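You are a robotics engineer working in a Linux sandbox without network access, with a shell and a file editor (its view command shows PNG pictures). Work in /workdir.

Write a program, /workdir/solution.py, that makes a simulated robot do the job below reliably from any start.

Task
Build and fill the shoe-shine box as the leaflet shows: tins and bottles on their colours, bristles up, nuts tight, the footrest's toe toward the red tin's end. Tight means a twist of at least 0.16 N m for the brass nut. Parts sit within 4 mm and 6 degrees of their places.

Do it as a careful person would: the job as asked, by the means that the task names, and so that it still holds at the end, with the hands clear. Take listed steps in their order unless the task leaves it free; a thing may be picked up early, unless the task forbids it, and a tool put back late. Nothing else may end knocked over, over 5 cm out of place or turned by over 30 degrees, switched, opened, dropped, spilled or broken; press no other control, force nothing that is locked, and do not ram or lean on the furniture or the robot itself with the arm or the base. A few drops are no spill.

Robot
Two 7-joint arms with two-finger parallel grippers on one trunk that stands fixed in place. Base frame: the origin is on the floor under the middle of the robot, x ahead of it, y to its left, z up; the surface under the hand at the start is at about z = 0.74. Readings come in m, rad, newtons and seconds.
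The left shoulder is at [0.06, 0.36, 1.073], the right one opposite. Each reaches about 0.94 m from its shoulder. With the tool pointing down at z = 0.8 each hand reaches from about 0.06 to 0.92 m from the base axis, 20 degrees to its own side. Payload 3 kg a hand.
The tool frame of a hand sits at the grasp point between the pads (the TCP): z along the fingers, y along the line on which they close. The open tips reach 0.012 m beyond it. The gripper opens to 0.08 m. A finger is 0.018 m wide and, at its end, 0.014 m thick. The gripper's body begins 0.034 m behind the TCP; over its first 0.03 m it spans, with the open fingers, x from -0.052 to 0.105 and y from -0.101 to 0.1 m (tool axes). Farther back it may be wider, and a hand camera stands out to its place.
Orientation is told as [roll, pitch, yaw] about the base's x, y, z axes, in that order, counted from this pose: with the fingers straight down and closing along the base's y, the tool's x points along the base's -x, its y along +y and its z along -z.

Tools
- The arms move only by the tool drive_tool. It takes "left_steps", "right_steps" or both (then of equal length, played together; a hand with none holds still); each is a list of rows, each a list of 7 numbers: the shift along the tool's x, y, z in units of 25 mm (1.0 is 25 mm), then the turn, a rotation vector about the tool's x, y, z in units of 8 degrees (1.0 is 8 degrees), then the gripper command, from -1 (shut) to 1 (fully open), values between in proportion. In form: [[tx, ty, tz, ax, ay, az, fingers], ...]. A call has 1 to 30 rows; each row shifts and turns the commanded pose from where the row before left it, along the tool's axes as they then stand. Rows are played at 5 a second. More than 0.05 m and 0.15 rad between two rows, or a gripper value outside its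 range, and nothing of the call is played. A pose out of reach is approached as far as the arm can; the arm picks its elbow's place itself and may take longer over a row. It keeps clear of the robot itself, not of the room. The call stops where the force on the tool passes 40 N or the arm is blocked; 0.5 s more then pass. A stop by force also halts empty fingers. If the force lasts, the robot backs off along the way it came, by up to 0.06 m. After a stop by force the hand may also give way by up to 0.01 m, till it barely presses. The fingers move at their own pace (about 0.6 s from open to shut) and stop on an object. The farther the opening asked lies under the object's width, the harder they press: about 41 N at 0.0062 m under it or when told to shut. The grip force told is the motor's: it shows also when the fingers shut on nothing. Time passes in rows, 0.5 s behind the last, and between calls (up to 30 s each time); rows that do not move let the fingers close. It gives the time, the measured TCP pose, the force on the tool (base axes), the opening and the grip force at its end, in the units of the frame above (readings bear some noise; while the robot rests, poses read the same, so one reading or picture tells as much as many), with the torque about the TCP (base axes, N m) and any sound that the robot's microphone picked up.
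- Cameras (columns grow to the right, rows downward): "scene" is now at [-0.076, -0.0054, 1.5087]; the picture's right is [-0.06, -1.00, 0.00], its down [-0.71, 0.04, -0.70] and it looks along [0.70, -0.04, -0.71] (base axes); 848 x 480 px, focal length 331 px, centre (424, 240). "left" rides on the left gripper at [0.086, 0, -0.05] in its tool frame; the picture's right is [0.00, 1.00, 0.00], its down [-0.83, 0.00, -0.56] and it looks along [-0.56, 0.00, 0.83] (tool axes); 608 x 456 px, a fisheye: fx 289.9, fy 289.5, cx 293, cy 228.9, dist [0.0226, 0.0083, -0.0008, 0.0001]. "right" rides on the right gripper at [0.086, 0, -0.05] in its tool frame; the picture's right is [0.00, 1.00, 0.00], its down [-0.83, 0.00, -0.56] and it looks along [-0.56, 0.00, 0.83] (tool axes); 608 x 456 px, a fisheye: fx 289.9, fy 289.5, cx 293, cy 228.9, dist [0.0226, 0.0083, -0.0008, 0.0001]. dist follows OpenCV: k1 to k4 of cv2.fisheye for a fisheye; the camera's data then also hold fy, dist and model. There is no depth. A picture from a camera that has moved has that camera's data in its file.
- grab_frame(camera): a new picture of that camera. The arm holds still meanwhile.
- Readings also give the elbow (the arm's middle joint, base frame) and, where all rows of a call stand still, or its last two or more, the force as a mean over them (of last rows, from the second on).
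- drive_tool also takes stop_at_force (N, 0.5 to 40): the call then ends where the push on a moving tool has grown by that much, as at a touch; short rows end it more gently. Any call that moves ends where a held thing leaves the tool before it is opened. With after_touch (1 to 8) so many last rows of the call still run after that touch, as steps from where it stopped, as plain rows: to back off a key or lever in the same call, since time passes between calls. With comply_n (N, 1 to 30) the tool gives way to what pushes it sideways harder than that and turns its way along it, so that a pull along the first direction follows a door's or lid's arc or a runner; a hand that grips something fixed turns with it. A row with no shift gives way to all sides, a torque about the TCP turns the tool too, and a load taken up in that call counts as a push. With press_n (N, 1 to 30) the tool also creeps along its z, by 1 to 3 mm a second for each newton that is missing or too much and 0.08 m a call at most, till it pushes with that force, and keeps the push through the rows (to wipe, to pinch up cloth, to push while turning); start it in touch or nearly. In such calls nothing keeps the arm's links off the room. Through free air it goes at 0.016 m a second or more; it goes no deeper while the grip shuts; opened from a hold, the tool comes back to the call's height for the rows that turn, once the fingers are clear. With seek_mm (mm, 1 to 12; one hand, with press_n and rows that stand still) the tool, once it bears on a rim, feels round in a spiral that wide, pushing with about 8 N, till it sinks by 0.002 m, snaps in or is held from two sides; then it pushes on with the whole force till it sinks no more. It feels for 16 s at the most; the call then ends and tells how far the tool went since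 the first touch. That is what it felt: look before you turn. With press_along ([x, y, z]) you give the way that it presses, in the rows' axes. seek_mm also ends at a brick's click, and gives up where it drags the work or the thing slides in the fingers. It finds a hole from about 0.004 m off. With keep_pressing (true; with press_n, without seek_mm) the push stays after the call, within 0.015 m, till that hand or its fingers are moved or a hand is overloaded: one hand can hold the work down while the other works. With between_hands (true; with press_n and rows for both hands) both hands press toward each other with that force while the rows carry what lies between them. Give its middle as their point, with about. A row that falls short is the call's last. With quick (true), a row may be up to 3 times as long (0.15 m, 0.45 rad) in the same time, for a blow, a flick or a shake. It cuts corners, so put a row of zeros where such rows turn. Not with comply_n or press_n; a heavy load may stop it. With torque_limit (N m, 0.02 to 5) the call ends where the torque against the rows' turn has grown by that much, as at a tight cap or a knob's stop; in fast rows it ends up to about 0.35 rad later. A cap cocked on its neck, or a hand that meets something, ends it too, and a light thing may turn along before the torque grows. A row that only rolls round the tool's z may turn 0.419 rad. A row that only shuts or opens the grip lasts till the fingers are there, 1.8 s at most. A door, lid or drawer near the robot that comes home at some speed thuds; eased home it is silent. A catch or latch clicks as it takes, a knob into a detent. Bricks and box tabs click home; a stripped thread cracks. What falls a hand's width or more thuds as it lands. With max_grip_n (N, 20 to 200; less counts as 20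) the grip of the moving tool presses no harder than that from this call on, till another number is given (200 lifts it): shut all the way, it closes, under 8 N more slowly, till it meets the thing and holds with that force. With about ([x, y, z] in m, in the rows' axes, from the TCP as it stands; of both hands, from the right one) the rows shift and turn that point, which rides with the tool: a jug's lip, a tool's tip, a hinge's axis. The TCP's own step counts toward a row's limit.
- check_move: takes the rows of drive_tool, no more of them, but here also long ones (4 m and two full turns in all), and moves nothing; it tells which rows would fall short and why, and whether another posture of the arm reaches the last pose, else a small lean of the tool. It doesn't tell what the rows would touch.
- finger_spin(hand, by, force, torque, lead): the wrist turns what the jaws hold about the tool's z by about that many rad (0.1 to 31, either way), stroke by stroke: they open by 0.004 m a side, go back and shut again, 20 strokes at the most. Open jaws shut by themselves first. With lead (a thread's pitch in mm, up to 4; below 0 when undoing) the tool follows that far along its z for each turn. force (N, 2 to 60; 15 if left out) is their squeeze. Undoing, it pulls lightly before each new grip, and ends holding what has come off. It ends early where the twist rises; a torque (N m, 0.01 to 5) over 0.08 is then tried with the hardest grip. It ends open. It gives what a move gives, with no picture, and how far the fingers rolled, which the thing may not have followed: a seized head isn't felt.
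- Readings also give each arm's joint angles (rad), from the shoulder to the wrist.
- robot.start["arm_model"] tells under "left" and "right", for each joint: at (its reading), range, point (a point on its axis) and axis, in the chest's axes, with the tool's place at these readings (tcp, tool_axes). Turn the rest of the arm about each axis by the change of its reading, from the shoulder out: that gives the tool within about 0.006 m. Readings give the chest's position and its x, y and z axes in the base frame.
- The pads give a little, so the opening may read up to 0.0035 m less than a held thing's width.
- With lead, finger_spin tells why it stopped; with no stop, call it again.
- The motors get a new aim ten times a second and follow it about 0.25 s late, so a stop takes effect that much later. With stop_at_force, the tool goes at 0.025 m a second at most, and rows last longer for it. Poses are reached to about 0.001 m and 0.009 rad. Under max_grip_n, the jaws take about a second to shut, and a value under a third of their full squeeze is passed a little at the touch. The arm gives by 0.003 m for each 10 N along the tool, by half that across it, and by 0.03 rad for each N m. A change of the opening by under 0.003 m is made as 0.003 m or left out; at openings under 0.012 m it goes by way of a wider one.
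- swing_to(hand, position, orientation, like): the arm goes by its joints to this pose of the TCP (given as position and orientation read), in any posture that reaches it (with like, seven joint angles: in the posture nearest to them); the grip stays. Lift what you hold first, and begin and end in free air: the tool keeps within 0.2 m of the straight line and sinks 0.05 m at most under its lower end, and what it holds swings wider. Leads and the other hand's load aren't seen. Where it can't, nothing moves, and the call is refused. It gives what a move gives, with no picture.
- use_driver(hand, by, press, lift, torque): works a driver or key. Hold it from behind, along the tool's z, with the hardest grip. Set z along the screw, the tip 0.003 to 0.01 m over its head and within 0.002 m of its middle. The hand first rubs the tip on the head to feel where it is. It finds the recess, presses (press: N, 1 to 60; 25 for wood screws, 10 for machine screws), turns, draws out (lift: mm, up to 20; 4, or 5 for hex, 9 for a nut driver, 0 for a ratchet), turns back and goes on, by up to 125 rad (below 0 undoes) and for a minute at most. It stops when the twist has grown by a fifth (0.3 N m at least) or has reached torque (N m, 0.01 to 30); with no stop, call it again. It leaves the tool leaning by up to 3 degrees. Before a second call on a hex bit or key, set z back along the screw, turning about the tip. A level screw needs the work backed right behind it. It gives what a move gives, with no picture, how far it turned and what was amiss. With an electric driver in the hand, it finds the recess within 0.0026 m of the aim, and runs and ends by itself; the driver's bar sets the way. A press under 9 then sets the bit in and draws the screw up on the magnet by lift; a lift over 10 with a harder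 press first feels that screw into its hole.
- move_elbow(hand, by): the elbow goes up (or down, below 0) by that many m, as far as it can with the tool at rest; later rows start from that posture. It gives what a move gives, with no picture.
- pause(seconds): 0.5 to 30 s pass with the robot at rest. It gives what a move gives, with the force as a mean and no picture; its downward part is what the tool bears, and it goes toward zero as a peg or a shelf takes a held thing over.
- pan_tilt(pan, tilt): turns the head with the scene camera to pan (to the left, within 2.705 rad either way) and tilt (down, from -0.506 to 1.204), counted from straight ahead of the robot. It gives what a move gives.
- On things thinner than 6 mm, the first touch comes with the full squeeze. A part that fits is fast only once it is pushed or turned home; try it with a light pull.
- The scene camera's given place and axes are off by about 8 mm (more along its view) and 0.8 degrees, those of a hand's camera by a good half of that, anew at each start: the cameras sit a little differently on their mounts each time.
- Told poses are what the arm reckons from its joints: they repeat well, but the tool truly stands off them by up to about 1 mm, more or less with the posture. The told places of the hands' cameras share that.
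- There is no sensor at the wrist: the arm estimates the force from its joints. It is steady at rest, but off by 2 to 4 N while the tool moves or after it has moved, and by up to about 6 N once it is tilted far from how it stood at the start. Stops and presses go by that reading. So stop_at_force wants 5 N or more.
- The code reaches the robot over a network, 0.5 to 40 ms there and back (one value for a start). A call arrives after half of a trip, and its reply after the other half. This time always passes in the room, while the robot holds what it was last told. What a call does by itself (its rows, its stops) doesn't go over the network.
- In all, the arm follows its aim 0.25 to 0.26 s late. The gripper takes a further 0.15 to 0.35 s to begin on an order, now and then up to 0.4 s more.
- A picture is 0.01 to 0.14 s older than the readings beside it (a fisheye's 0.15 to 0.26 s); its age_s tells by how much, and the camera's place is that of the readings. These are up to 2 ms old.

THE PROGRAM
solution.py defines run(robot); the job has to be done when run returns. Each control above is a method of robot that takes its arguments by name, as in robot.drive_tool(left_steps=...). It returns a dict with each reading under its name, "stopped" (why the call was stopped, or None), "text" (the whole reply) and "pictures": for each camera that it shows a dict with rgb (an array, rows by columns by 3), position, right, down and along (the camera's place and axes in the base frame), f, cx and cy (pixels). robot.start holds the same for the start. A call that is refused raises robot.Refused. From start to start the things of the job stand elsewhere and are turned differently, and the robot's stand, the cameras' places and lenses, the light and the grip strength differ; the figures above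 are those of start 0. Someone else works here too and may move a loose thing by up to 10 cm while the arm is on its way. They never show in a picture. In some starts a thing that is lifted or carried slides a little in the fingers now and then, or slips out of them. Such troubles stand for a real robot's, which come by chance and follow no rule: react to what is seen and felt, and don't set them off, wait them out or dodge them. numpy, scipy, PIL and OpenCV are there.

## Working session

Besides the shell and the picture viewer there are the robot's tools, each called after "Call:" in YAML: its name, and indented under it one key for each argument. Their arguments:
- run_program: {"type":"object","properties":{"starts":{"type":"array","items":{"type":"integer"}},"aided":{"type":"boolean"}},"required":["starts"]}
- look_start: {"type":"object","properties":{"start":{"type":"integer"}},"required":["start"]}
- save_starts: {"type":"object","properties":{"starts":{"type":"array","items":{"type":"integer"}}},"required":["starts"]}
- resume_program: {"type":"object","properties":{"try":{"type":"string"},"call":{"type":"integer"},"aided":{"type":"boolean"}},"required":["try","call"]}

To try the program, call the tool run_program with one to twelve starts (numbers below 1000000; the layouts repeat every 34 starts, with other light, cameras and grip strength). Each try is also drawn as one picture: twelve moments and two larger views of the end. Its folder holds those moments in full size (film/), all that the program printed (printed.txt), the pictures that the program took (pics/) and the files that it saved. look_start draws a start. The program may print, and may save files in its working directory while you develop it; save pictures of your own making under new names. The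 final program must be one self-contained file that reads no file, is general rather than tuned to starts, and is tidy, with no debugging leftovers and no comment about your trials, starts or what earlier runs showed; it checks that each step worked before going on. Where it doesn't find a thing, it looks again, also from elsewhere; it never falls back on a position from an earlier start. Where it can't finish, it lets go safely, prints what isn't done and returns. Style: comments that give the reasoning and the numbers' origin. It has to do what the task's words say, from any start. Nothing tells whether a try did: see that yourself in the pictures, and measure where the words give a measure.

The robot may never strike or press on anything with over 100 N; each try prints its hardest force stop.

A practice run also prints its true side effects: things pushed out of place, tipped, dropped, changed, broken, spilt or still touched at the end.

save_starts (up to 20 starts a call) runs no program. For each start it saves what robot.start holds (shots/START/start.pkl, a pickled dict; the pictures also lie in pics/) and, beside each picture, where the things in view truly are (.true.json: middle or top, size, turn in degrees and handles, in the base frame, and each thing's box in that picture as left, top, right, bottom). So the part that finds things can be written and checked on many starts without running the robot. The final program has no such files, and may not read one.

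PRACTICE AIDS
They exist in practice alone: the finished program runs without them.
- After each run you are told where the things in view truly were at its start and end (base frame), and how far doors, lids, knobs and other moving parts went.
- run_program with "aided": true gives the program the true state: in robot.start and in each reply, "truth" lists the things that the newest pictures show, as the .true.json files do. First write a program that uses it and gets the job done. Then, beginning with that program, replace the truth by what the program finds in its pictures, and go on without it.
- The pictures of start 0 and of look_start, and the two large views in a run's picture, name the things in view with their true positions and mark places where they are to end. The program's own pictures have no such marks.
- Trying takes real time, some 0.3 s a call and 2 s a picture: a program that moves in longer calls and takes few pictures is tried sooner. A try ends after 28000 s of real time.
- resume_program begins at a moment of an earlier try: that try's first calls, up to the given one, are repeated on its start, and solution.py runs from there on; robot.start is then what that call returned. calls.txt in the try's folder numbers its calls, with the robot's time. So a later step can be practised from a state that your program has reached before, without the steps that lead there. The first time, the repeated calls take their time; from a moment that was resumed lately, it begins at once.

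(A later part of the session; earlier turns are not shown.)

```bash
cd /workdir/dev; for s in 124 132; do echo == $s; grep -B8 -A22 'TROUBLE carry the fingers met' /workdir/runs/030_start$s/log.txt | grep -v ' look ' | cut -c1-260; done; echo; grep -A200 'carry bridge' /workdir/runs/030_start124/log.txt | grep -v ' look \|refit end\| base \| side ' | cut -c1-170 | head -110
```

```text
== 124
 256  522.1   base [-0.5 -0.2 -0.1] [-0.2  0.1  0.1]
 256  522.1   refit white bottle  0.70 d[ 0.2 -0.2 -0.1] a0.6 
 256  522.1  carry white bottle right c6.1 g[-4.   0.  73.5] l-40 place
 260  533.1   refit white bottle  0.68 d[-0.3  0.3  0.7] a1.1 
 262  537.0     * drive_tool {'stop_at_force': 8} {'stopped': "stopped in row 8 (right hand): the force on the tool changed by as much as was asked; the commanded pose now lies on the row's line, as far along as the tool got", "right joints allow a turn about 
 262  537.0   TROUBLE carry the fingers met something on their way to the white bottle
 262  537.0  free right
 265  542.9  hunt white bottle 0.2700
 265  542.9   review [  16.1 -491.7   -0. ] 0.1450 0.2700
 275  565.9    base [-0.3 -0.1 -0.1] [ 0.1  0.  -0.4]
 275  565.9    refit nut  0.61 d[ 0.2 -0.7 -0. ] a0.0 
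 275  565.9    found white bottle [  17.9 -453.9  -12.1] t90.0 y-2.4 0.67 
 275  565.9    search took 3 leaflet [185.5  89.8 -21.2] t0.2 y4.0
 275  565.9  review [  16.3 -492.2  -12.1] 0.0700 0.1900
 284  586.5   base [-0.4 -0.1 -0.4] [ 0.   0.1 -0.2]
 284  586.5   refit white bottle  0.71 d[0.  0.2 0.1] a0.1 
 284  586.5  carry white bottle right c4.3 g[-4.  0. 47.] l-40 via [-175. -175.  -14.] t0.0 y105.0
 288  597.6   refit white bottle  0.71 d[-0.1  0.3  0.6] a1.0 
 292  604.8   set_down right [-175. -175.  -14.] t0.0 y105.0 None
 294  613.3    side 0.0s [-77.  -68.6 207.7] t150.0 y26.3
== 132
 283  587.7   base [-0.3  0.3  0.1] [0.3 0.1 0.1]
 283  587.7   refit white bottle  0.72 d[ 0.5 -0.3 -0.1] a0.9 
 283  587.7  carry white bottle right c4.0 g[-4.   0.  73.5] l-40 place
 286  596.8   refit white bottle  0.64 d[-0.1 -0.4  1.8] a2.8 
 289  602.5     * drive_tool {'stop_at_force': 8} {'stopped': "stopped in row 9 (right hand): the force on the tool changed by as much as was asked; the commanded pose now lies on the row's line, as far along as the tool got", "right joints allow a turn about 
 289  602.5   TROUBLE carry the fingers met something on their way to the white bottle
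 289  602.5  free right
 292  608.2  hunt white bottle 0.2700
 292  608.2   review [ -24.1 -490.1   -0. ] 0.1450 0.2700
 303  632.3    base [-0.7  0.1  0. ] [0.6 0.  0. ]
 303  632.3    found white bottle [ -24.3 -451.4  -11.5] t90.7 y-0.1 0.70 
 303  632.3    search took 3 leaflet [159.6  37.4 -21.5] t0.2 y1.4
 303  632.3  review [ -24.4 -489.8  -12. ] 0.0700 0.1900
 313  654.6   base [-0.5  0.3  0. ] [0.3 0.1 0.2]
 313  654.6   refit white bottle  0.69 d[ 0.1  0.1 -0.1] a0.4 
 313  654.6  carry white bottle right c6.4 g[-4.  0. 47.] l-40 place
 316  663.3   refit white bottle  0.70 d[0.3 0.2 1. ] a1.9 
 320  670.3   set_down right [40.5 88.3  0. ] t0.0 y-39.1 P:white bottle
 322  680.3    side 0.1s [119.7 281.6 206.6] t135.0 y22.2
 326  688.9    base [0.2 0.  0.5] [-0.4  0.6 -0.2]

 501  997.2  carry bridge left c1.4 g[-20.    0.   17.5] l-0 place
 506 1013.0   refit bridge  0.86 d[ 0.5  0.1 -0.4] a0.1 
 510 1020.2   set_down left [  0.2   0.1 109.7] t0.0 y-89.9 P:bridge
 511 1021.2      * drive_tool {} {'stopped': 'stopped in row 3 (left hand): the held thing left the tool; the commanded pose is now the measured one', "left joints allow 
 511 1021.2    TROUBLE set_down the left arm was stopped: stopped in row 3 (left hand): the held thing left the tool; the commanded pose is now the measured one
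 512 1022.7   TROUBLE carry the left arm was stopped: stopped in row 3 (left hand): the held thing left the tool; the commanded pose is now the measured one
 512 1022.7  free left
 515 1028.6  hunt bridge 0.2700
 515 1028.6   review [-159.6    0.     0. ] 0.1450 0.2700
 525 1046.8    found bridge [-159.6   -0.1   -4.8] t0.0 y90.3 0.91 
 525 1046.8    search took 13 leaflet [185.5  89.8 -21.2] t0.2 y4.0
 525 1046.8  carry bridge left c1.6 g[-20.   0.  20.] l-0 place
 528 1066.4   refit bridge  0.86 d[ 0.5 -0.1  0. ] a0.1 
 532 1074.2     * drive_tool {'stop_at_force': 15} {'stopped': 'stopped in row 6 (left hand): the held thing left the tool; the commanded pose is now the measured one', "
 532 1074.2   TROUBLE carry the bridge did not come up with the hand
 532 1074.2  free left
 535 1080.0  hunt bridge 0.2700
 535 1080.0   review [-159.2    0.3    0. ] 0.1450 0.2700
 545 1098.3    found bridge [-158.1    0.8   -4.8] t0.0 y90.3 0.91 
 545 1098.3    search took 11 leaflet [185.5  89.8 -21.2] t0.2 y4.0
 545 1098.3  carry bridge right c2.1 g[-20.   0.  20.] l-0 place
 551 1126.8   refit bridge  0.82 d[ 0.1  0.  -0.1] a0.1 
 556 1136.0   set_down right [  0.6  -0.6 110. ] t0.0 y90.1 P:bridge
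 557 1137.2      * drive_tool {} {'stopped': 'stopped in row 3 (right hand): the held thing left the tool; the commanded pose is now the measured one', "right joints allo
 557 1137.2    TROUBLE set_down the right arm was stopped: stopped in row 3 (right hand): the held thing left the tool; the commanded pose is now the measured one
 558 1138.8   TROUBLE carry the right arm was stopped: stopped in row 3 (right hand): the held thing left the tool; the commanded pose is now the measured one
 558 1138.8  free right
 561 1144.6  hunt bridge 0.2700
 561 1144.6   review [-158.3    0.3    0. ] 0.1450 0.2700
 570 1162.1    found bridge [-156.4    2.2   -5.2] t0.1 y90.2 0.85 
 570 1162.1    search took 11 leaflet [185.5  89.8 -21.2] t0.2 y4.0
 570 1162.1  carry bridge right c2.1 g[-20.   0.  20.] l-0 place
 573 1180.0   refit bridge  0.81 d[ 0.1 -0.1  0.3] a0.1 
 578 1188.7   set_down right [  0.4  -0.2 109.9] t0.0 y90.1 P:bridge
 584 1201.0    hold bridge 2 0.76 [-0.1 -0.6  0.8] [-0.1  2.8 -0.1] before  after 
 584 1201.0    lower right [  0.7  -0.9 110.1] t0.0 y90.2 0.0280 False
 593 1212.5     hold bridge 2 0.74 [-0.3 -0.1 -0.1] [-0.1 -0.   0.1] before  after 
 594 1217.0     -> 0.0006
 601 1223.1   refit bridge P 0.81 d[ 0.  -0.2 -0.2] a0.1 
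 601 1223.1  carry nut right c0.9 g[ 0.  0. 15.] l-0 place
 605 1237.7   refit nut  0.63 d[-0.8  0.2  0. ] a0.0 
 605 1237.7   refit footrest  0.58 d[-1.4  0.5 -0.2] a0.1 
 611 1247.9   set_down right [   1.1 -129.1  123.7] t0.0 y15.1 P:nut
 617 1262.2    refit bridge P 0.85 d[-0.1  0.6 -0.3] a0.1 
 617 1262.2    hold nut 2 0.47 [ 0.1 -0.3  0.6] [0.  0.1 0. ] before  after 
 617 1262.2    lower right [   0.8 -128.9  124.4] t0.0 y15.1 0.0140 True
 625 1275.7       * drive_tool {'stop_at_force': 7} {'stopped': "stopped in row 9 (right hand): the force on the tool changed by as much as was asked; the commanded pose 
 625 1275.7     -> 0.0069
 625 1275.7   spin right nut  0.0060
 628 1342.2      * finger_spin {'hand': 'right', 'by': 31, 'lead': 1.0, 'torque': 0.25, 'force': 20} {'stopped': None, 'fingers rolled': 17.628, 'strokes': 7} [0.8, 0.8, 
 635 1416.7      * finger_spin {'hand': 'right', 'by': 24.071111843077517, 'lead': 1.0, 'torque': 0.25, 'force': 20} {'stopped': None, 'fingers rolled': 17.453, 'strokes'
 643 1455.0      * finger_spin {'hand': 'right', 'by': 6.618111843077519, 'lead': 1.0, 'torque': 0.25, 'force': 20} {'stopped': 'the twist at the wrist rose to the torque
 647 1471.3      * finger_spin {'hand': 'right', 'by': 4.0, 'lead': 1.0, 'torque': 0.22, 'force': 20} {'stopped': 'the twist at the wrist rose to the torque asked for', '
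 655 1478.1   refit nut P 0.55 d[-0.6  0.4  0.1] a0.0 
 655 1478.1  carry nut right c0.7 g[ 0.  0. 15.] l-0 via [-175.  -40.  -14.] t0.0 y45.0
 659 1491.3   refit nut  0.59 d[-0.8 -1.9  0. ] a0.0 
 664 1500.0   set_down right [-175.  -40.  -14.] t0.0 y45.0 None
 670 1512.5    refit bridge P 0.85 d[ 0.7 -0.3  0.4] a0.2 
 670 1512.5    hold nut 2 0.43 [-0.7 -0.3  0.9] [ 0.  -0.2 -0. ] before  after 
 670 1512.5    lower right [-175.  -40.  -14.] t0.0 y45.0 0.0160 False
 678 1526.3     -> -0.0008
 685 1532.5   refit nut  0.62 d[ 0.5 -0.  -0. ] a0.0 
 685 1532.5  carry nut left c1.0 g[ 0.  0. 17.] l-0 place
 690 1547.0   refit nut  0.67 d[0.3 1.1 0.1] a0.0 
 694 1554.3   set_down left [  1.9 128.  124.1] t0.0 y-90.0 P:nut
 702 1571.1    refit bridge P 0.72 d[ 0.2 -0.8 -1. ] a0.4 
 702 1571.1    hold nut 2 0.43 [-0.6  0.4  0.3] [-0.  -0.1  0. ] before  after 
 702 1571.1    lower left [  1.1 127.4 124.2] t0.0 y-89.9 0.0140 True
 705 1577.8       * drive_tool {'stop_at_force': 7} {'stopped': "stopped in row 10 (left hand): the force on the tool changed by as much as was asked; the commanded pose 
 705 1577.8     -> 0.0066
 705 1577.8   spin left nut  0.0060
 711 1647.6      * finger_spin {'hand': 'left', 'by': 31, 'lead': 1.0, 'torque': 0.25, 'force': 20} {'stopped': None, 'fingers rolled': 17.802, 'strokes': 7} [0.5, -1.3, 
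 719 1721.7      * finger_spin {'hand': 'left', 'by': 23.897111843077518, 'lead': 1.0, 'torque': 0.25, 'force': 20} {'stopped': None, 'fingers rolled': 17.628, 'strokes':
 726 1758.3      * finger_spin {'hand': 'left', 'by': 6.2691118430775195, 'lead': 1.0, 'torque': 0.25, 'force': 20} {'stopped': 'the twist at the wrist rose to the torque
 734 1781.9      * finger_spin {'hand': 'left', 'by': 4.0, 'lead': 1.0, 'torque': 0.22, 'force': 20} {'stopped': 'the twist at the wrist rose to the torque asked for', 'f
 746 1794.8   refit nut P 0.52 d[ 0.  -0.4 -0.2] a0.1 
 746 1794.8  carry footrest right c0.7 g[ 0.  0. 21.] l10 place
 752 1812.9   refit footrest  0.72 d[ 0.8 -0.1  0.5] a0.4 
 756 1820.9   set_down right [  1.9  -0.8 123.9] t0.0 y-90.3 P:footrest
 757 1822.4      * drive_tool {} {'stopped': 'stopped in row 5 (right hand): the held thing left the tool; the commanded pose is now the measured one', "right joints allo
 757 1822.4    TROUBLE set_down the right arm was stopped: stopped in row 5 (right hand): the held thing left the tool; the commanded pose is now the measured one
 758 1824.0   TROUBLE carry the right arm was stopped: stopped in row 5 (right hand): the held thing left the tool; the commanded pose is now the measured one
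 758 1824.0  free right
 761 1829.8  hunt footrest 0.2700
 761 1829.8   review [   0.2 -341.9    0. ] 0.1450 0.2700
 770 1846.5    found footrest [ -79.1 -362.    17.2] t175.8 y-79.4 0.74 
 770 1846.5    search took 12 leaflet [185.5  89.8 -21.2] t0.2 y4.0
 770 1846.5  review [ -79.  -362.9    6.4] 0.0700 0.1900
 780 1878.1   refit footrest  0.72 d[-0.1  0.1  0.2] a0.4 
 780 1878.1  carry footrest right c5.5 g[15.  0.  3.] l-165 via [-100.1  -12.   279.5] t87.6 y170.4
 783 1887.7   refit footrest  0.74 d[0.3 0.  0.3] a0.8 
 787 1895.0   hand_over footrest right c5.5 g[15.  0.  3.] l-165 via [-100.1  -12.   279.5] t87.6 y170.4
 794 1911.3    hold footrest 2 0.50 [-0.7 -0.4 -0. ] [ 0.3 -0.  -0.2] before  after 
 799 1916.8    hold footrest 2 0.42 [-1.9  0.   0.3] [ 0.1  0.7 -0. ] before  after 
 799 1916.8    refit footrest  0.51 d[-0.   0.2  0.3] a0.2 
 806 1933.6   set_down left [  1.4   0.1 123. ] t0.0 y-90.2 P:footrest
 813 1953.6    refit bridge P 0.62 d[-0.6  0.4 -0.1] a0.7 
 813 1953.6    hold footrest 2 0.45 [-3.3  0.6  2.8] [0.1 2.7 0.4] before  after 
 813 1953.6    lower left [  2.    0.1 123.9] t0.0 y-89.7 0.0120 False
 825 1969.2     refit bridge P 0.55 d[ 0.  -0.1  0.1] a0.2 
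 825 1969.2     hold footrest 2 0.47 [-0.  -0.2 -0.2] [ 0.1 -0.2  0. ] before  after 
 826 1972.4     -> 0.0003
 833 1979.2   refit footrest P 0.63 d[0.  1.6 0.3] a0.9 
 833 1979.2  review [ 1.2 -0.4 59.8] 0.1600 0.3000
 849 2027.7  END [('red tin', 2), ('brush', 3), ('white bottle', 6), ('bridge', 7), ('nut', 2), ('footrest', 4)] []
```

```bash
cd /workdir/dev; for s in 124 132; do echo == $s; grep -B1 'TROUBLE carry the fingers met' /workdir/runs/030_start$s/log.txt | head -1 | cut -c200-900; done; grep -n '^26[0-3]\b\|^ *26[0-3][ :.]' /workdir/runs/030_start124/calls.txt | cut -c1-400; grep -h "stop_at_force': 8" /workdir/runs/030_start*/log.txt /workdir/runs/028_start*/log.txt /workdir/runs/023_start*/log.txt| sed 's/the force on the tool changed.*tool got//; s/"right joints.*\]}//; s/"left joints.*\]}//' | cut -c1-200
```

```text
== 124
far along as the tool got", "right joints allow a turn about the tool's z of": [1.047, -4.887], 'stopped in row 8 (right hand)': "the force on the tool changed by as much as was asked; the commanded pose now lies on the row's line, as far along as the tool got"} [-1.9, 2.6, 1.3] 0.0314
== 132
far along as the tool got", "right joints allow a turn about the tool's z of": [1.571, -5.061], 'stopped in row 9 (right hand)': "the force on the tool changed by as much as was asked; the commanded pose now lies on the row's line, as far along as the tool got"} [-0.8, 1.1, 1.3] 0.0311
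260:260 533.2 s grab_frame
261:261 534.8 s drive_tool
262:262 537.0 s drive_tool
263:263 538.6 s pause
 262  537.0     * drive_tool {'stop_at_force': 8} {'stopped': "stopped in row 8 (right hand): "} [-1.9, 2.6, 1.3] 0.0314
 289  602.5     * drive_tool {'stop_at_force': 8} {'stopped': "stopped in row 9 (right hand): "} [-0.8, 1.1, 1.3] 0.0311
```

Call:
run_program:
  starts: [136,137,139,140,141,144,147,148,149,150,151,152]
  aided: false

```text
start 136: the program ran to its end; ended at 1918 s after 779 calls; force stops 0; side effects: none; picture: runs/031_start136/film.png
truly, at the start (base frame, m): side board middle [0.54, 0.26, 0.773], turned -90.0 degrees; end board middle [0.66, 0.215, 0.821], turned -90.0 degrees; side board middle [0.59, 0.26, 0.773], turned -90.0 degrees; end board middle [0.745, 0.315, 0.821], turned -90.0 degrees; pale divider middle [0.49, 0.26, 0.768], turned -90.0 degrees; small black polish tin middle [0.565, -0.255, 0.763], turned -90.0 degrees; small brown polish tin middle [0.509, -0.332, 0.763], turned 161.0 degrees; small red polish tin middle [0.566, -0.46, 0.763], turned 140.0 degrees; white lotion bottle middle [0.633, -0.249, 0.791], turned -88.0 degrees; blue lotion bottle middle [0.722, -0.336, 0.791], turned 122.0 degrees; round dauber middle [0.839, -0.297, 0.75], turned 87.0 degrees; buffing brush middle [0.717, -0.429, 0.768], turned -88.0 degrees; bridge board middle [0.495, -0.04, 0.769], turned -90.0 degrees; cast footrest middle [0.655, -0.382, 0.778], turned -90.0 degrees; brass nut middle [0.496, -0.458, 0.76], turned -52.0 degrees; brass nut middle [0.486, -0.266, 0.76], turned -47.0 degrees
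truly, at the end (base frame, m): side board middle [0.731, -0.04, 0.788], turned -90.0 degrees; end board middle [0.655, -0.168, 0.836], turned 180.0 degrees; side board middle [0.579, -0.04, 0.788], turned -90.0 degrees; end board middle [0.654, 0.088, 0.836], turned 0.0 degrees; pale divider middle [0.655, -0.04, 0.783], turned -90.0 degrees; small black polish tin middle [0.618, 0.034, 0.778], turned -39.0 degrees; small brown polish tin middle [0.618, -0.04, 0.778], turned -161.0 degrees; small red polish tin middle [0.618, -0.112, 0.778], turned 169.0 degrees; white lotion bottle middle [0.696, 0.049, 0.806], turned -73.0 degrees; blue lotion bottle middle [0.696, 0.003, 0.806], turned 159.0 degrees; round dauber middle [0.696, -0.041, 0.796], turned 30.0 degrees; buffing brush middle [0.691, -0.106, 0.783], turned -90.0 degrees; bridge board middle [0.653, -0.04, 0.884], turned -90.0 degrees; cast footrest middle [0.654, -0.043, 0.902], turned -90.0 degrees; brass nut middle [0.655, -0.168, 0.899], turned -117.0 degrees; brass nut middle [0.654, 0.088, 0.899], turned -23.0 degrees
Trying again: the right arm was stopped: stopped in row 22 (right hand): the held thing left the tool; the commanded pose is now the measured one.
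Trying again: the right arm was stopped: stopped in row 4 (right hand): the held thing left the tool; the commanded pose is now the measured one.
The box is built and filled.

start 137: the program ran to its end; ended at 2031 s after 779 calls; force stops 0; side effects: none; picture: runs/031_start137/film.png
truly, at the start (base frame, m): side board middle [0.54, 0.26, 0.773], turned -90.0 degrees; end board middle [0.66, 0.215, 0.821], turned -90.0 degrees; side board middle [0.59, 0.26, 0.773], turned -90.0 degrees; end board middle [0.745, 0.315, 0.821], turned -90.0 degrees; pale divider middle [0.49, 0.26, 0.768], turned -90.0 degrees; small black polish tin middle [0.633, -0.233, 0.763], turned 93.0 degrees; small brown polish tin middle [0.587, -0.343, 0.763], turned -94.0 degrees; small red polish tin middle [0.554, -0.425, 0.763], turned 47.0 degrees; white lotion bottle middle [0.489, -0.224, 0.791], turned -162.0 degrees; blue lotion bottle middle [0.74, -0.305, 0.791], turned -90.0 degrees; round dauber middle [0.785, -0.444, 0.781], turned -113.0 degrees; buffing brush middle [0.74, -0.415, 0.768], turned -90.0 degrees; bridge board middle [0.495, -0.04, 0.769], turned -90.0 degrees; cast footrest middle [0.655, -0.381, 0.778], turned -90.0 degrees; brass nut middle [0.503, -0.346, 0.76], turned -131.0 degrees; brass nut middle [0.49, -0.44, 0.763], turned -90.0 degrees
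truly, at the end (base frame, m): side board middle [0.732, -0.039, 0.788], turned -90.0 degrees; end board middle [0.656, 0.089, 0.836], turned 0.0 degrees; side board middle [0.58, -0.04, 0.788], turned -90.0 degrees; end board middle [0.656, -0.168, 0.836], turned 180.0 degrees; pale divider middle [0.655, -0.039, 0.783], turned -90.0 degrees; small black polish tin middle [0.62, 0.034, 0.778], turned 103.0 degrees; small brown polish tin middle [0.619, -0.039, 0.778], turned -41.0 degrees; small red polish tin middle [0.618, -0.111, 0.778], turned 76.0 degrees; white lotion bottle middle [0.697, 0.048, 0.806], turned -148.0 degrees; blue lotion bottle middle [0.696, 0.001, 0.806], turned -57.0 degrees; round dauber middle [0.697, -0.04, 0.796], turned -75.0 degrees; buffing brush middle [0.692, -0.105, 0.783], turned -90.0 degrees; bridge board middle [0.656, -0.04, 0.884], turned -90.0 degrees; cast footrest middle [0.657, -0.043, 0.902], turned -90.0 degrees; brass nut middle [0.656, 0.089, 0.899], turned 177.0 degrees; brass nut middle [0.656, -0.168, 0.899], turned -108.0 degrees
Trying again: the right arm was stopped: stopped in row 25 (right hand): the held thing left the tool; the commanded pose is now the measured one.
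Trying again: the right arm was stopped: stopped in row 4 (right hand): the held thing left the tool; the commanded pose is now the measured one.
Trying again: the left arm was stopped: stopped in row 4 (left hand): the held thing left the tool; the commanded pose is now the measured one.
Trying again: the left arm was stopped: stopped in row 7 (left hand): the held thing left the tool; the commanded pose is now the measured one.
Trying again: the nut did not come up with the hand.
Trying again: the right arm was stopped: stopped in row 3 (right hand): the held thing left the tool; the commanded pose is now the measured one.
The box is built and filled.

start 139: the program ran to its end; ended at 1747 s after 747 calls; force stops 0; side effects: none; picture: runs/031_start139/film.png
truly, at the start (base frame, m): side board middle [0.54, 0.31, 0.773], turned -90.0 degrees; end board middle [0.66, 0.265, 0.821], turned -90.0 degrees; side board middle [0.59, 0.31, 0.773], turned -90.0 degrees; end board middle [0.745, 0.365, 0.821], turned -90.0 degrees; pale divider middle [0.49, 0.31, 0.768], turned -90.0 degrees; small black polish tin middle [0.785, -0.194, 0.763], turned -115.0 degrees; small brown polish tin middle [0.509, -0.261, 0.763], turned -155.0 degrees; small red polish tin middle [0.565, -0.381, 0.763], turned -90.0 degrees; white lotion bottle middle [0.83, -0.437, 0.754], turned 85.0 degrees; blue lotion bottle middle [0.575, -0.251, 0.791], turned -73.0 degrees; round dauber middle [0.635, -0.17, 0.781], turned 145.0 degrees; buffing brush middle [0.74, -0.365, 0.768], turned -90.0 degrees; bridge board middle [0.495, 0.01, 0.769], turned -90.0 degrees; cast footrest middle [0.655, -0.332, 0.778], turned -90.0 degrees; brass nut middle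 [0.56, -0.325, 0.76], turned 169.0 degrees; brass nut middle [0.49, -0.39, 0.763], turned -90.0 degrees
truly, at the end (base frame, m): side board middle [0.731, 0.009, 0.788], turned -90.0 degrees; end board middle [0.654, -0.118, 0.836], turned 180.0 degrees; side board middle [0.579, 0.01, 0.788], turned -90.0 degrees; end board middle [0.655, 0.138, 0.836], turned 0.0 degrees; pale divider middle [0.655, 0.01, 0.783], turned -90.0 degrees; small black polish tin middle [0.619, 0.082, 0.778], turned -34.0 degrees; small brown polish tin middle [0.618, 0.01, 0.778], turned -92.0 degrees; small red polish tin middle [0.618, -0.062, 0.778], turned -60.0 degrees; white lotion bottle middle [0.696, 0.099, 0.806], turned -121.0 degrees; blue lotion bottle middle [0.697, 0.052, 0.806], turned -57.0 degrees; round dauber middle [0.696, 0.009, 0.796], turned 139.0 degrees; buffing brush middle [0.693, -0.057, 0.783], turned -90.0 degrees; bridge board middle [0.655, 0.01, 0.884], turned -90.0 degrees; cast footrest middle [0.655, 0.008, 0.902], turned -90.0 degrees; brass nut middle [0.654, -0.118, 0.899], turned -158.0 degrees; brass nut middle [0.655, 0.138, 0.899], turned -37.0 degrees
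Trying again: the left arm was stopped: stopped in row 5 (left hand): the held thing left the tool; the commanded pose is now the measured one.
Trying again: the nut did not come up with the hand.
The box is built and filled.

start 140: the program ran to its end; ended at 1531 s after 616 calls; force stops 0; side effects: none; picture: runs/031_start140/film.png
truly, at the start (base frame, m): side board middle [0.54, 0.16, 0.773], turned -90.0 degrees; end board middle [0.66, 0.115, 0.821], turned -90.0 degrees; side board middle [0.59, 0.16, 0.773], turned -90.0 degrees; end board middle [0.745, 0.215, 0.821], turned -90.0 degrees; pale divider middle [0.49, 0.16, 0.768], turned -90.0 degrees; small black polish tin middle [0.569, -0.329, 0.763], turned 83.0 degrees; small brown polish tin middle [0.565, -0.443, 0.763], turned -90.0 degrees; small red polish tin middle [0.565, -0.531, 0.763], turned -90.0 degrees; white lotion bottle middle [0.74, -0.345, 0.791], turned -90.0 degrees; blue lotion bottle middle [0.74, -0.405, 0.791], turned -90.0 degrees; round dauber middle [0.463, -0.371, 0.781], turned 118.0 degrees; buffing brush middle [0.754, -0.485, 0.768], turned 93.0 degrees; bridge board middle [0.495, -0.14, 0.769], turned -90.0 degrees; cast footrest middle [0.655, -0.481, 0.778], turned -90.0 degrees; brass nut middle [0.495, -0.418, 0.76], turned 98.0 degrees; brass nut middle [0.498, -0.514, 0.76], turned -134.0 degrees
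truly, at the end (base frame, m): side board middle [0.731, -0.139, 0.788], turned -90.0 degrees; end board middle [0.655, -0.266, 0.836], turned 180.0 degrees; side board middle [0.579, -0.14, 0.788], turned -90.0 degrees; end board middle [0.655, -0.011, 0.836], turned 0.0 degrees; pale divider middle [0.655, -0.138, 0.783], turned -90.0 degrees; small black polish tin middle [0.619, -0.065, 0.778], turned 112.0 degrees; small brown polish tin middle [0.618, -0.138, 0.778], turned -49.0 degrees; small red polish tin middle [0.618, -0.211, 0.778], turned -47.0 degrees; white lotion bottle middle [0.697, -0.051, 0.806], turned -53.0 degrees; blue lotion bottle middle [0.698, -0.097, 0.806], turned -74.0 degrees; round dauber middle [0.697, -0.139, 0.796], turned -177.0 degrees; buffing brush middle [0.693, -0.206, 0.783], turned 90.0 degrees; bridge board middle [0.655, -0.139, 0.884], turned -90.0 degrees; cast footrest middle [0.656, -0.14, 0.902], turned -90.0 degrees; brass nut middle [0.655, -0.011, 0.899], turned -154.0 degrees; brass nut middle [0.655, -0.266, 0.899], turned 163.0 degrees
The box is built and filled.

start 141: the program ran to its end; ended at 1419 s after 601 calls; force stops 0; side effects: none; picture: runs/031_start141/film.png
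truly, at the start (base frame, m): side board middle [0.54, 0.26, 0.773], turned -90.0 degrees; end board middle [0.66, 0.215, 0.821], turned -90.0 degrees; side board middle [0.59, 0.26, 0.773], turned -90.0 degrees; end board middle [0.745, 0.315, 0.821], turned -90.0 degrees; pale divider middle [0.49, 0.26, 0.768], turned -90.0 degrees; small black polish tin middle [0.673, -0.254, 0.763], turned 115.0 degrees; small brown polish tin middle [0.565, -0.343, 0.763], turned -90.0 degrees; small red polish tin middle [0.559, -0.475, 0.763], turned -8.0 degrees; white lotion bottle middle [0.575, -0.253, 0.791], turned 157.0 degrees; blue lotion bottle middle [0.747, -0.322, 0.791], turned -146.0 degrees; round dauber middle [0.782, -0.242, 0.781], turned -20.0 degrees; buffing brush middle [0.755, -0.456, 0.768], turned -155.0 degrees; bridge board middle [0.495, -0.04, 0.769], turned -90.0 degrees; cast footrest middle [0.655, -0.381, 0.778], turned -90.0 degrees; brass nut middle [0.501, -0.318, 0.76], turned -153.0 degrees; brass nut middle [0.492, -0.419, 0.76], turned -93.0 degrees
truly, at the end (base frame, m): side board middle [0.732, -0.038, 0.788], turned -90.0 degrees; end board middle [0.655, -0.168, 0.836], turned -180.0 degrees; side board middle [0.579, -0.04, 0.788], turned -90.0 degrees; end board middle [0.654, 0.088, 0.836], turned 0.0 degrees; pale divider middle [0.656, -0.04, 0.783], turned -90.0 degrees; small black polish tin middle [0.618, 0.033, 0.778], turned -86.0 degrees; small brown polish tin middle [0.619, -0.039, 0.778], turned -71.0 degrees; small red polish tin middle [0.619, -0.113, 0.778], turned 31.0 degrees; white lotion bottle middle [0.696, 0.049, 0.806], turned 176.0 degrees; blue lotion bottle middle [0.697, 0.002, 0.806],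 turned -120.0 degrees; round dauber middle [0.697, -0.04, 0.796], turned 15.0 degrees; buffing brush middle [0.693, -0.106, 0.783], turned -89.0 degrees; bridge board middle [0.654, -0.04, 0.884], turned -90.0 degrees; cast footrest middle [0.654, -0.043, 0.902], turned -90.0 degrees; brass nut middle [0.655, -0.168, 0.899], turned 176.0 degrees; brass nut middle [0.654, 0.088, 0.899], turned -40.0 degrees
The box is built and filled.

start 144: the program ran to its end; ended at 1491 s after 618 calls; force stops 0; side effects: none; picture: runs/031_start144/film.png
truly, at the start (base frame, m): side board middle [0.54, 0.31, 0.773], turned -90.0 degrees; end board middle [0.66, 0.265, 0.821], turned -90.0 degrees; side board middle [0.59, 0.31, 0.773], turned -90.0 degrees; end board middle [0.745, 0.365, 0.821], turned -90.0 degrees; pale divider middle [0.49, 0.31, 0.768], turned -90.0 degrees; small black polish tin middle [0.535, -0.196, 0.763], turned 128.0 degrees; small brown polish tin middle [0.565, -0.293, 0.763], turned -90.0 degrees; small red polish tin middle [0.577, -0.408, 0.763], turned -91.0 degrees; white lotion bottle middle [0.723, -0.482, 0.754], turned 0.0 degrees; blue lotion bottle middle [0.74, -0.255, 0.791], turned -90.0 degrees; round dauber middle [0.635, -0.186, 0.781], turned -145.0 degrees; buffing brush middle [0.741, -0.336, 0.768], turned 7.0 degrees; bridge board middle [0.495, 0.01, 0.769], turned -90.0 degrees; cast footrest middle [0.655, -0.331, 0.778], turned -90.0 degrees; brass nut middle [0.499, -0.303, 0.76], turned 51.0 degrees; brass nut middle [0.488, -0.418, 0.76], turned 94.0 degrees
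truly, at the end (base frame, m): side board middle [0.73, 0.01, 0.788], turned -90.0 degrees; end board middle [0.656, -0.118, 0.836], turned -180.0 degrees; side board middle [0.579, 0.009, 0.788], turned -90.0 degrees; end board middle [0.654, 0.138, 0.836], turned 0.0 degrees; pale divider middle [0.655, 0.011, 0.783], turned -90.0 degrees; small black polish tin middle [0.618, 0.082, 0.778], turned 166.0 degrees; small brown polish tin middle [0.618, 0.011, 0.778], turned -60.0 degrees; small red polish tin middle [0.618, -0.062, 0.778], turned -52.0 degrees; white lotion bottle middle [0.696, 0.097, 0.806], turned 176.0 degrees; blue lotion bottle middle [0.696, 0.052, 0.806], turned -71.0 degrees; round dauber middle [0.696, 0.009, 0.796], turned -135.0 degrees; buffing brush middle [0.692, -0.056, 0.783], turned -90.0 degrees; bridge board middle [0.655, 0.01, 0.884], turned -89.0 degrees; cast footrest middle [0.656, 0.008, 0.902], turned -89.0 degrees; brass nut middle [0.656, -0.118, 0.899], turned -14.0 degrees; brass nut middle [0.654, 0.138, 0.899], turned 117.0 degrees
The box is built and filled.

start 147: the program ran to its end; ended at 1591 s after 652 calls; force stops 0; side effects: none; picture: runs/031_start147/film.png
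truly, at the start (base frame, m): side board middle [0.64, 0.31, 0.773], turned -90.0 degrees; end board middle [0.76, 0.265, 0.821], turned -90.0 degrees; side board middle [0.69, 0.31, 0.773], turned -90.0 degrees; end board middle [0.845, 0.365, 0.821], turned -90.0 degrees; pale divider middle [0.59, 0.31, 0.768], turned -90.0 degrees; small black polish tin middle [0.665, -0.205, 0.763], turned -90.0 degrees; small brown polish tin middle [0.665, -0.293, 0.763], turned -90.0 degrees; small red polish tin middle [0.665, -0.381, 0.763], turned -90.0 degrees; white lotion bottle middle [0.573, -0.236, 0.791], turned 170.0 degrees; blue lotion bottle middle [0.586, -0.287, 0.791], turned -86.0 degrees; round dauber middle [0.883, -0.163, 0.781], turned -58.0 degrees; buffing brush middle [0.84, -0.365, 0.768], turned -90.0 degrees; bridge board middle [0.595, 0.01, 0.769], turned -90.0 degrees; cast footrest middle [0.755, -0.332, 0.778], turned -90.0 degrees; brass nut middle [0.59, -0.335, 0.763], turned -90.0 degrees; brass nut middle [0.595, -0.423, 0.76], turned -51.0 degrees
truly, at the end (base frame, m): side board middle [0.831, 0.011, 0.788], turned -90.0 degrees; end board middle [0.756, -0.117, 0.836], turned -180.0 degrees; side board middle [0.679, 0.009, 0.788], turned -90.0 degrees; end board middle [0.754, 0.138, 0.836], turned 0.0 degrees; pale divider middle [0.755, 0.011, 0.783], turned -90.0 degrees; small black polish tin middle [0.719, 0.084, 0.778], turned -92.0 degrees; small brown polish tin middle [0.719, 0.011, 0.778], turned -49.0 degrees; small red polish tin middle [0.718, -0.061, 0.778], turned -29.0 degrees; white lotion bottle middle [0.795, 0.098, 0.806], turned -161.0 degrees; blue lotion bottle middle [0.797, 0.053, 0.806], turned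 -113.0 degrees; round dauber middle [0.795, 0.01, 0.796], turned -12.0 degrees; buffing brush middle [0.793, -0.055, 0.783], turned -90.0 degrees; bridge board middle [0.754, 0.011, 0.884], turned -89.0 degrees; cast footrest middle [0.755, 0.009, 0.902], turned -89.0 degrees; brass nut middle [0.756, -0.117, 0.899], turned -77.0 degrees; brass nut middle [0.754, 0.138, 0.899], turned 20.0 degrees
The box is built and filled.

start 148: the program ran to its end; ended at 1646 s after 684 calls; force stops 0; side effects: none; picture: runs/031_start148/film.png
truly, at the start (base frame, m): side board middle [0.64, 0.16, 0.773], turned -90.0 degrees; end board middle [0.76, 0.115, 0.821], turned -90.0 degrees; side board middle [0.69, 0.16, 0.773], turned -90.0 degrees; end board middle [0.845, 0.215, 0.821], turned -90.0 degrees; pale divider middle [0.59, 0.16, 0.768], turned -90.0 degrees; small black polish tin middle [0.564, -0.462, 0.763], turned -43.0 degrees; small brown polish tin middle [0.592, -0.378, 0.763], turned 156.0 degrees; small red polish tin middle [0.665, -0.531, 0.763], turned -90.0 degrees; white lotion bottle middle [0.928, -0.309, 0.776], turned -107.0 degrees; blue lotion bottle middle [0.631, -0.456, 0.791], turned -16.0 degrees; round dauber middle [0.884, -0.361, 0.781], turned -177.0 degrees; buffing brush middle [0.837, -0.446, 0.768], turned 1.0 degrees; bridge board middle [0.595, -0.14, 0.769], turned -90.0 degrees; cast footrest middle [0.828, -0.574, 0.775], turned -10.0 degrees; brass nut middle [0.821, -0.361, 0.76], turned 10.0 degrees; brass nut middle [0.59, -0.54, 0.763], turned -90.0 degrees
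truly, at the end (base frame, m): side board middle [0.831, -0.141, 0.788], turned -90.0 degrees; end board middle [0.755, -0.267, 0.836], turned 180.0 degrees; side board middle [0.679, -0.142, 0.788], turned -90.0 degrees; end board middle [0.755, -0.012, 0.836], turned 0.0 degrees; pale divider middle [0.755, -0.139, 0.783], turned -90.0 degrees; small black polish tin middle [0.719, -0.066, 0.778], turned 64.0 degrees; small brown polish tin middle [0.718, -0.14, 0.778], turned 154.0 degrees; small red polish tin middle [0.718, -0.212, 0.778], turned -90.0 degrees; white lotion bottle middle [0.795, -0.052, 0.806], turned -32.0 degrees; blue lotion bottle middle [0.796, -0.098, 0.806], turned -37.0 degrees; round dauber middle [0.797, -0.14, 0.796], turned -95.0 degrees; buffing brush middle [0.792, -0.207, 0.783], turned 90.0 degrees; bridge board middle [0.755, -0.139, 0.884], turned -90.0 degrees; cast footrest middle [0.755, -0.141, 0.902], turned -90.0 degrees; brass nut middle [0.755, -0.012, 0.899], turned 37.0 degrees; brass nut middle [0.755, -0.267, 0.899], turned -143.0 degrees
The box is built and filled.

start 149: the program ran to its end; ended at 1462 s after 621 calls; force stops 0; side effects: none; picture: runs/031_start149/film.png
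truly, at the start (base frame, m): side board middle [0.54, 0.31, 0.773], turned -90.0 degrees; end board middle [0.66, 0.265, 0.821], turned -90.0 degrees; side board middle [0.59, 0.31, 0.773], turned -90.0 degrees; end board middle [0.745, 0.365, 0.821], turned -90.0 degrees; pale divider middle [0.49, 0.31, 0.768], turned -90.0 degrees; small black polish tin middle [0.479, -0.206, 0.763], turned 37.0 degrees; small brown polish tin middle [0.588, -0.276, 0.763], turned -96.0 degrees; small red polish tin middle [0.565, -0.381, 0.763], turned -90.0 degrees; white lotion bottle middle [0.774, -0.177, 0.791], turned -170.0 degrees; blue lotion bottle middle [0.74, -0.255, 0.791], turned -90.0 degrees; round dauber middle [0.674, -0.183, 0.781], turned -81.0 degrees; buffing brush middle [0.751, -0.405, 0.768], turned -176.0 degrees; bridge board middle [0.495, 0.01, 0.769], turned -90.0 degrees; cast footrest middle [0.655, -0.331, 0.778], turned -90.0 degrees; brass nut middle [0.559, -0.211, 0.76], turned -44.0 degrees; brass nut middle [0.49, -0.39, 0.763], turned -90.0 degrees
truly, at the end (base frame, m): side board middle [0.731, 0.01, 0.788], turned -90.0 degrees; end board middle [0.655, -0.117, 0.836], turned 180.0 degrees; side board middle [0.579, 0.009, 0.788], turned -90.0 degrees; end board middle [0.655, 0.138, 0.836], turned 0.0 degrees; pale divider middle [0.655, 0.01, 0.783], turned -90.0 degrees; small black polish tin middle [0.619, 0.083, 0.778], turned 61.0 degrees; small brown polish tin middle [0.617, 0.01, 0.778], turned -29.0 degrees; small red polish tin middle [0.618, -0.062, 0.778], turned -47.0 degrees; white lotion bottle middle [0.696, 0.099, 0.806], turned -150.0 degrees; blue lotion bottle middle [0.696, 0.053, 0.806], turned -66.0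 degrees; round dauber middle [0.696, 0.01, 0.796], turned -18.0 degrees; buffing brush middle [0.692, -0.056, 0.783], turned -90.0 degrees; bridge board middle [0.655, 0.01, 0.884], turned -90.0 degrees; cast footrest middle [0.656, 0.008, 0.902], turned -90.0 degrees; brass nut middle [0.655, -0.117, 0.899], turned -128.0 degrees; brass nut middle [0.655, 0.138, 0.899], turned -108.0 degrees
The box is built and filled.

start 150: the program ran to its end; ended at 1585 s after 657 calls; force stops 0; side effects: none; picture: runs/031_start150/film.png
truly, at the start (base frame, m): side board middle [0.54, 0.21, 0.773], turned -90.0 degrees; end board middle [0.66, 0.165, 0.821], turned -90.0 degrees; side board middle [0.59, 0.21, 0.773], turned -90.0 degrees; end board middle [0.745, 0.265, 0.821], turned -90.0 degrees; pale divider middle [0.49, 0.21, 0.768], turned -90.0 degrees; small black polish tin middle [0.493, -0.301, 0.763], turned 117.0 degrees; small brown polish tin middle [0.565, -0.393, 0.763], turned -90.0 degrees; small red polish tin middle [0.565, -0.481, 0.763], turned -90.0 degrees; white lotion bottle middle [0.755, -0.281, 0.791], turned -52.0 degrees; blue lotion bottle middle [0.74, -0.373, 0.791], turned -21.0 degrees; round dauber middle [0.646, -0.27, 0.781], turned 160.0 degrees; buffing brush middle [0.74, -0.465, 0.768], turned -90.0 degrees; bridge board middle [0.495, -0.09, 0.769], turned -90.0 degrees; cast footrest middle [0.655, -0.431, 0.778], turned -90.0 degrees; brass nut middle [0.495, -0.453, 0.76], turned -176.0 degrees; brass nut middle [0.495, -0.51, 0.76], turned 96.0 degrees
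truly, at the end (base frame, m): side board middle [0.731, -0.09, 0.788], turned -90.0 degrees; end board middle [0.654, -0.217, 0.836], turned 180.0 degrees; side board middle [0.579, -0.091, 0.788], turned -90.0 degrees; end board middle [0.655, 0.039, 0.836], turned 0.0 degrees; pale divider middle [0.655, -0.09, 0.783], turned -90.0 degrees; small black polish tin middle [0.618, -0.017, 0.778], turned 129.0 degrees; small brown polish tin middle [0.618, -0.088, 0.778], turned 16.0 degrees; small red polish tin middle [0.618, -0.162, 0.778], turned -56.0 degrees; white lotion bottle middle [0.696, 0.0, 0.806], turned -18.0 degrees; blue lotion bottle middle [0.697, -0.047, 0.806], turned 18.0 degrees; round dauber middle [0.696, -0.091, 0.796], turned 167.0 degrees; buffing brush middle [0.693, -0.157, 0.783], turned -90.0 degrees; bridge board middle [0.655, -0.09, 0.884], turned -90.0 degrees; cast footrest middle [0.656, -0.092, 0.902], turned -90.0 degrees; brass nut middle [0.655, 0.039, 0.899], turned 160.0 degrees; brass nut middle [0.654, -0.217, 0.899], turned 29.0 degrees
Trying again: the right arm was stopped: stopped in row 5 (right hand): the held thing left the tool; the commanded pose is now the measured one.
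Trying again: the brown tin did not come up with the hand.
Trying again: the right arm was stopped: stopped in row 23 (right hand): the held thing left the tool; the commanded pose is now the measured one.
The box is built and filled.

start 151: the program ran to its end; ended at 1809 s after 793 calls; force stops 0; side effects: none; picture: runs/031_start151/film.png
truly, at the start (base frame, m): side board middle [0.64, 0.16, 0.773], turned -90.0 degrees; end board middle [0.76, 0.115, 0.821], turned -90.0 degrees; side board middle [0.69, 0.16, 0.773], turned -90.0 degrees; end board middle [0.845, 0.215, 0.821], turned -90.0 degrees; pale divider middle [0.59, 0.16, 0.768], turned -90.0 degrees; small black polish tin middle [0.578, -0.349, 0.763], turned 104.0 degrees; small brown polish tin middle [0.665, -0.443, 0.763], turned -90.0 degrees; small red polish tin middle [0.665, -0.531, 0.763], turned -90.0 degrees; white lotion bottle middle [0.874, -0.365, 0.791], turned -85.0 degrees; blue lotion bottle middle [0.824, -0.395, 0.791], turned -33.0 degrees; round dauber middle [0.882, -0.473, 0.781], turned 73.0 degrees; buffing brush middle [0.845, -0.548, 0.768], turned 72.0 degrees; bridge board middle [0.595, -0.14, 0.769], turned -90.0 degrees; cast footrest middle [0.755, -0.481, 0.778], turned -90.0 degrees; brass nut middle [0.605, -0.434, 0.76], turned -145.0 degrees; brass nut middle [0.607, -0.578, 0.76], turned -66.0 degrees
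truly, at the end (base frame, m): side board middle [0.832, -0.14, 0.788], turned -90.0 degrees; end board middle [0.755, -0.267, 0.836], turned 180.0 degrees; side board middle [0.679, -0.14, 0.788], turned -90.0 degrees; end board middle [0.755, -0.012, 0.836], turned 0.0 degrees; pale divider middle [0.755, -0.139, 0.783], turned -90.0 degrees; small black polish tin middle [0.718, -0.066, 0.778], turned 124.0 degrees; small brown polish tin middle [0.719, -0.139, 0.778], turned -64.0 degrees; small red polish tin middle [0.719, -0.212, 0.778], turned -53.0 degrees; white lotion bottle middle [0.797, -0.052, 0.806], turned -39.0 degrees; blue lotion bottle middle [0.796, -0.097, 0.806], turned -32.0 degrees; round dauber middle [0.796, -0.14, 0.796], turned 145.0 degrees; buffing brush middle [0.792, -0.206, 0.783], turned -90.0 degrees; bridge board middle [0.756, -0.14, 0.884], turned -90.0 degrees; cast footrest middle [0.756, -0.142, 0.902], turned -90.0 degrees; brass nut middle [0.755, -0.012, 0.899], turned -137.0 degrees; brass nut middle [0.755, -0.267, 0.899], turned -89.0 degrees
Trying again: the right arm was stopped: stopped in row 10 (right hand): the held thing left the tool; the commanded pose is now the measured one.
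The box is built and filled.

start 152: the program ran to its end; ended at 2082 s after 815 calls; force stops 0; side effects: none; picture: runs/031_start152/film.png
truly, at the start (base frame, m): side board middle [0.54, 0.16, 0.773], turned -90.0 degrees; end board middle [0.66, 0.115, 0.821], turned -90.0 degrees; side board middle [0.59, 0.16, 0.773], turned -90.0 degrees; end board middle [0.745, 0.215, 0.821], turned -90.0 degrees; pale divider middle [0.49, 0.16, 0.768], turned -90.0 degrees; small black polish tin middle [0.468, -0.339, 0.763], turned -164.0 degrees; small brown polish tin middle [0.571, -0.396, 0.763], turned -47.0 degrees; small red polish tin middle [0.565, -0.531, 0.763], turned -90.0 degrees; white lotion bottle middle [0.827, -0.307, 0.774], turned 64.0 degrees; blue lotion bottle middle [0.72, -0.429, 0.791], turned -8.0 degrees; round dauber middle [0.465, -0.508, 0.781], turned -171.0 degrees; buffing brush middle [0.74, -0.515, 0.768], turned -90.0 degrees; bridge board middle [0.495, -0.14, 0.769], turned -90.0 degrees; cast footrest middle [0.651, -0.559, 0.767], turned 84.0 degrees; brass nut middle [0.509, -0.465, 0.76], turned -66.0 degrees; brass nut middle [0.513, -0.556, 0.76], turned -179.0 degrees
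truly, at the end (base frame, m): side board middle [0.732, -0.139, 0.788], turned -90.0 degrees; end board middle [0.656, -0.267, 0.836], turned 180.0 degrees; side board middle [0.579, -0.139, 0.788], turned -90.0 degrees; end board middle [0.655, -0.011, 0.836], turned 0.0 degrees; pale divider middle [0.656, -0.139, 0.783], turned -90.0 degrees; small black polish tin middle [0.618, -0.065, 0.778], turned -68.0 degrees; small brown polish tin middle [0.619, -0.139, 0.778], turned -17.0 degrees; small red polish tin middle [0.616, -0.212, 0.778], turned -46.0 degrees; white lotion bottle middle [0.697, -0.051, 0.806], turned 179.0 degrees; blue lotion bottle middle [0.697, -0.096, 0.806], turned 24.0 degrees; round dauber middle [0.697, -0.139, 0.796], turned -95.0 degrees; buffing brush middle [0.692, -0.206, 0.783], turned -90.0 degrees; bridge board middle [0.654, -0.139, 0.884], turned -90.0 degrees; cast footrest middle [0.654, -0.14, 0.902], turned -90.0 degrees; brass nut middle [0.655, -0.011, 0.899], turned 71.0 degrees; brass nut middle [0.656, -0.267, 0.899], turned -179.0 degrees
Trying again: the right arm was stopped: stopped in row 1 (right hand): the held thing left the tool; the commanded pose is now the measured one.
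Trying again: the left arm was stopped: stopped in row 5 (left hand): the held thing left the tool; the commanded pose is now the measured one.
Trying again: the right arm was stopped: stopped in row 10 (right hand): the held thing left the tool; the commanded pose is now the measured one.
The box is built and filled.
```

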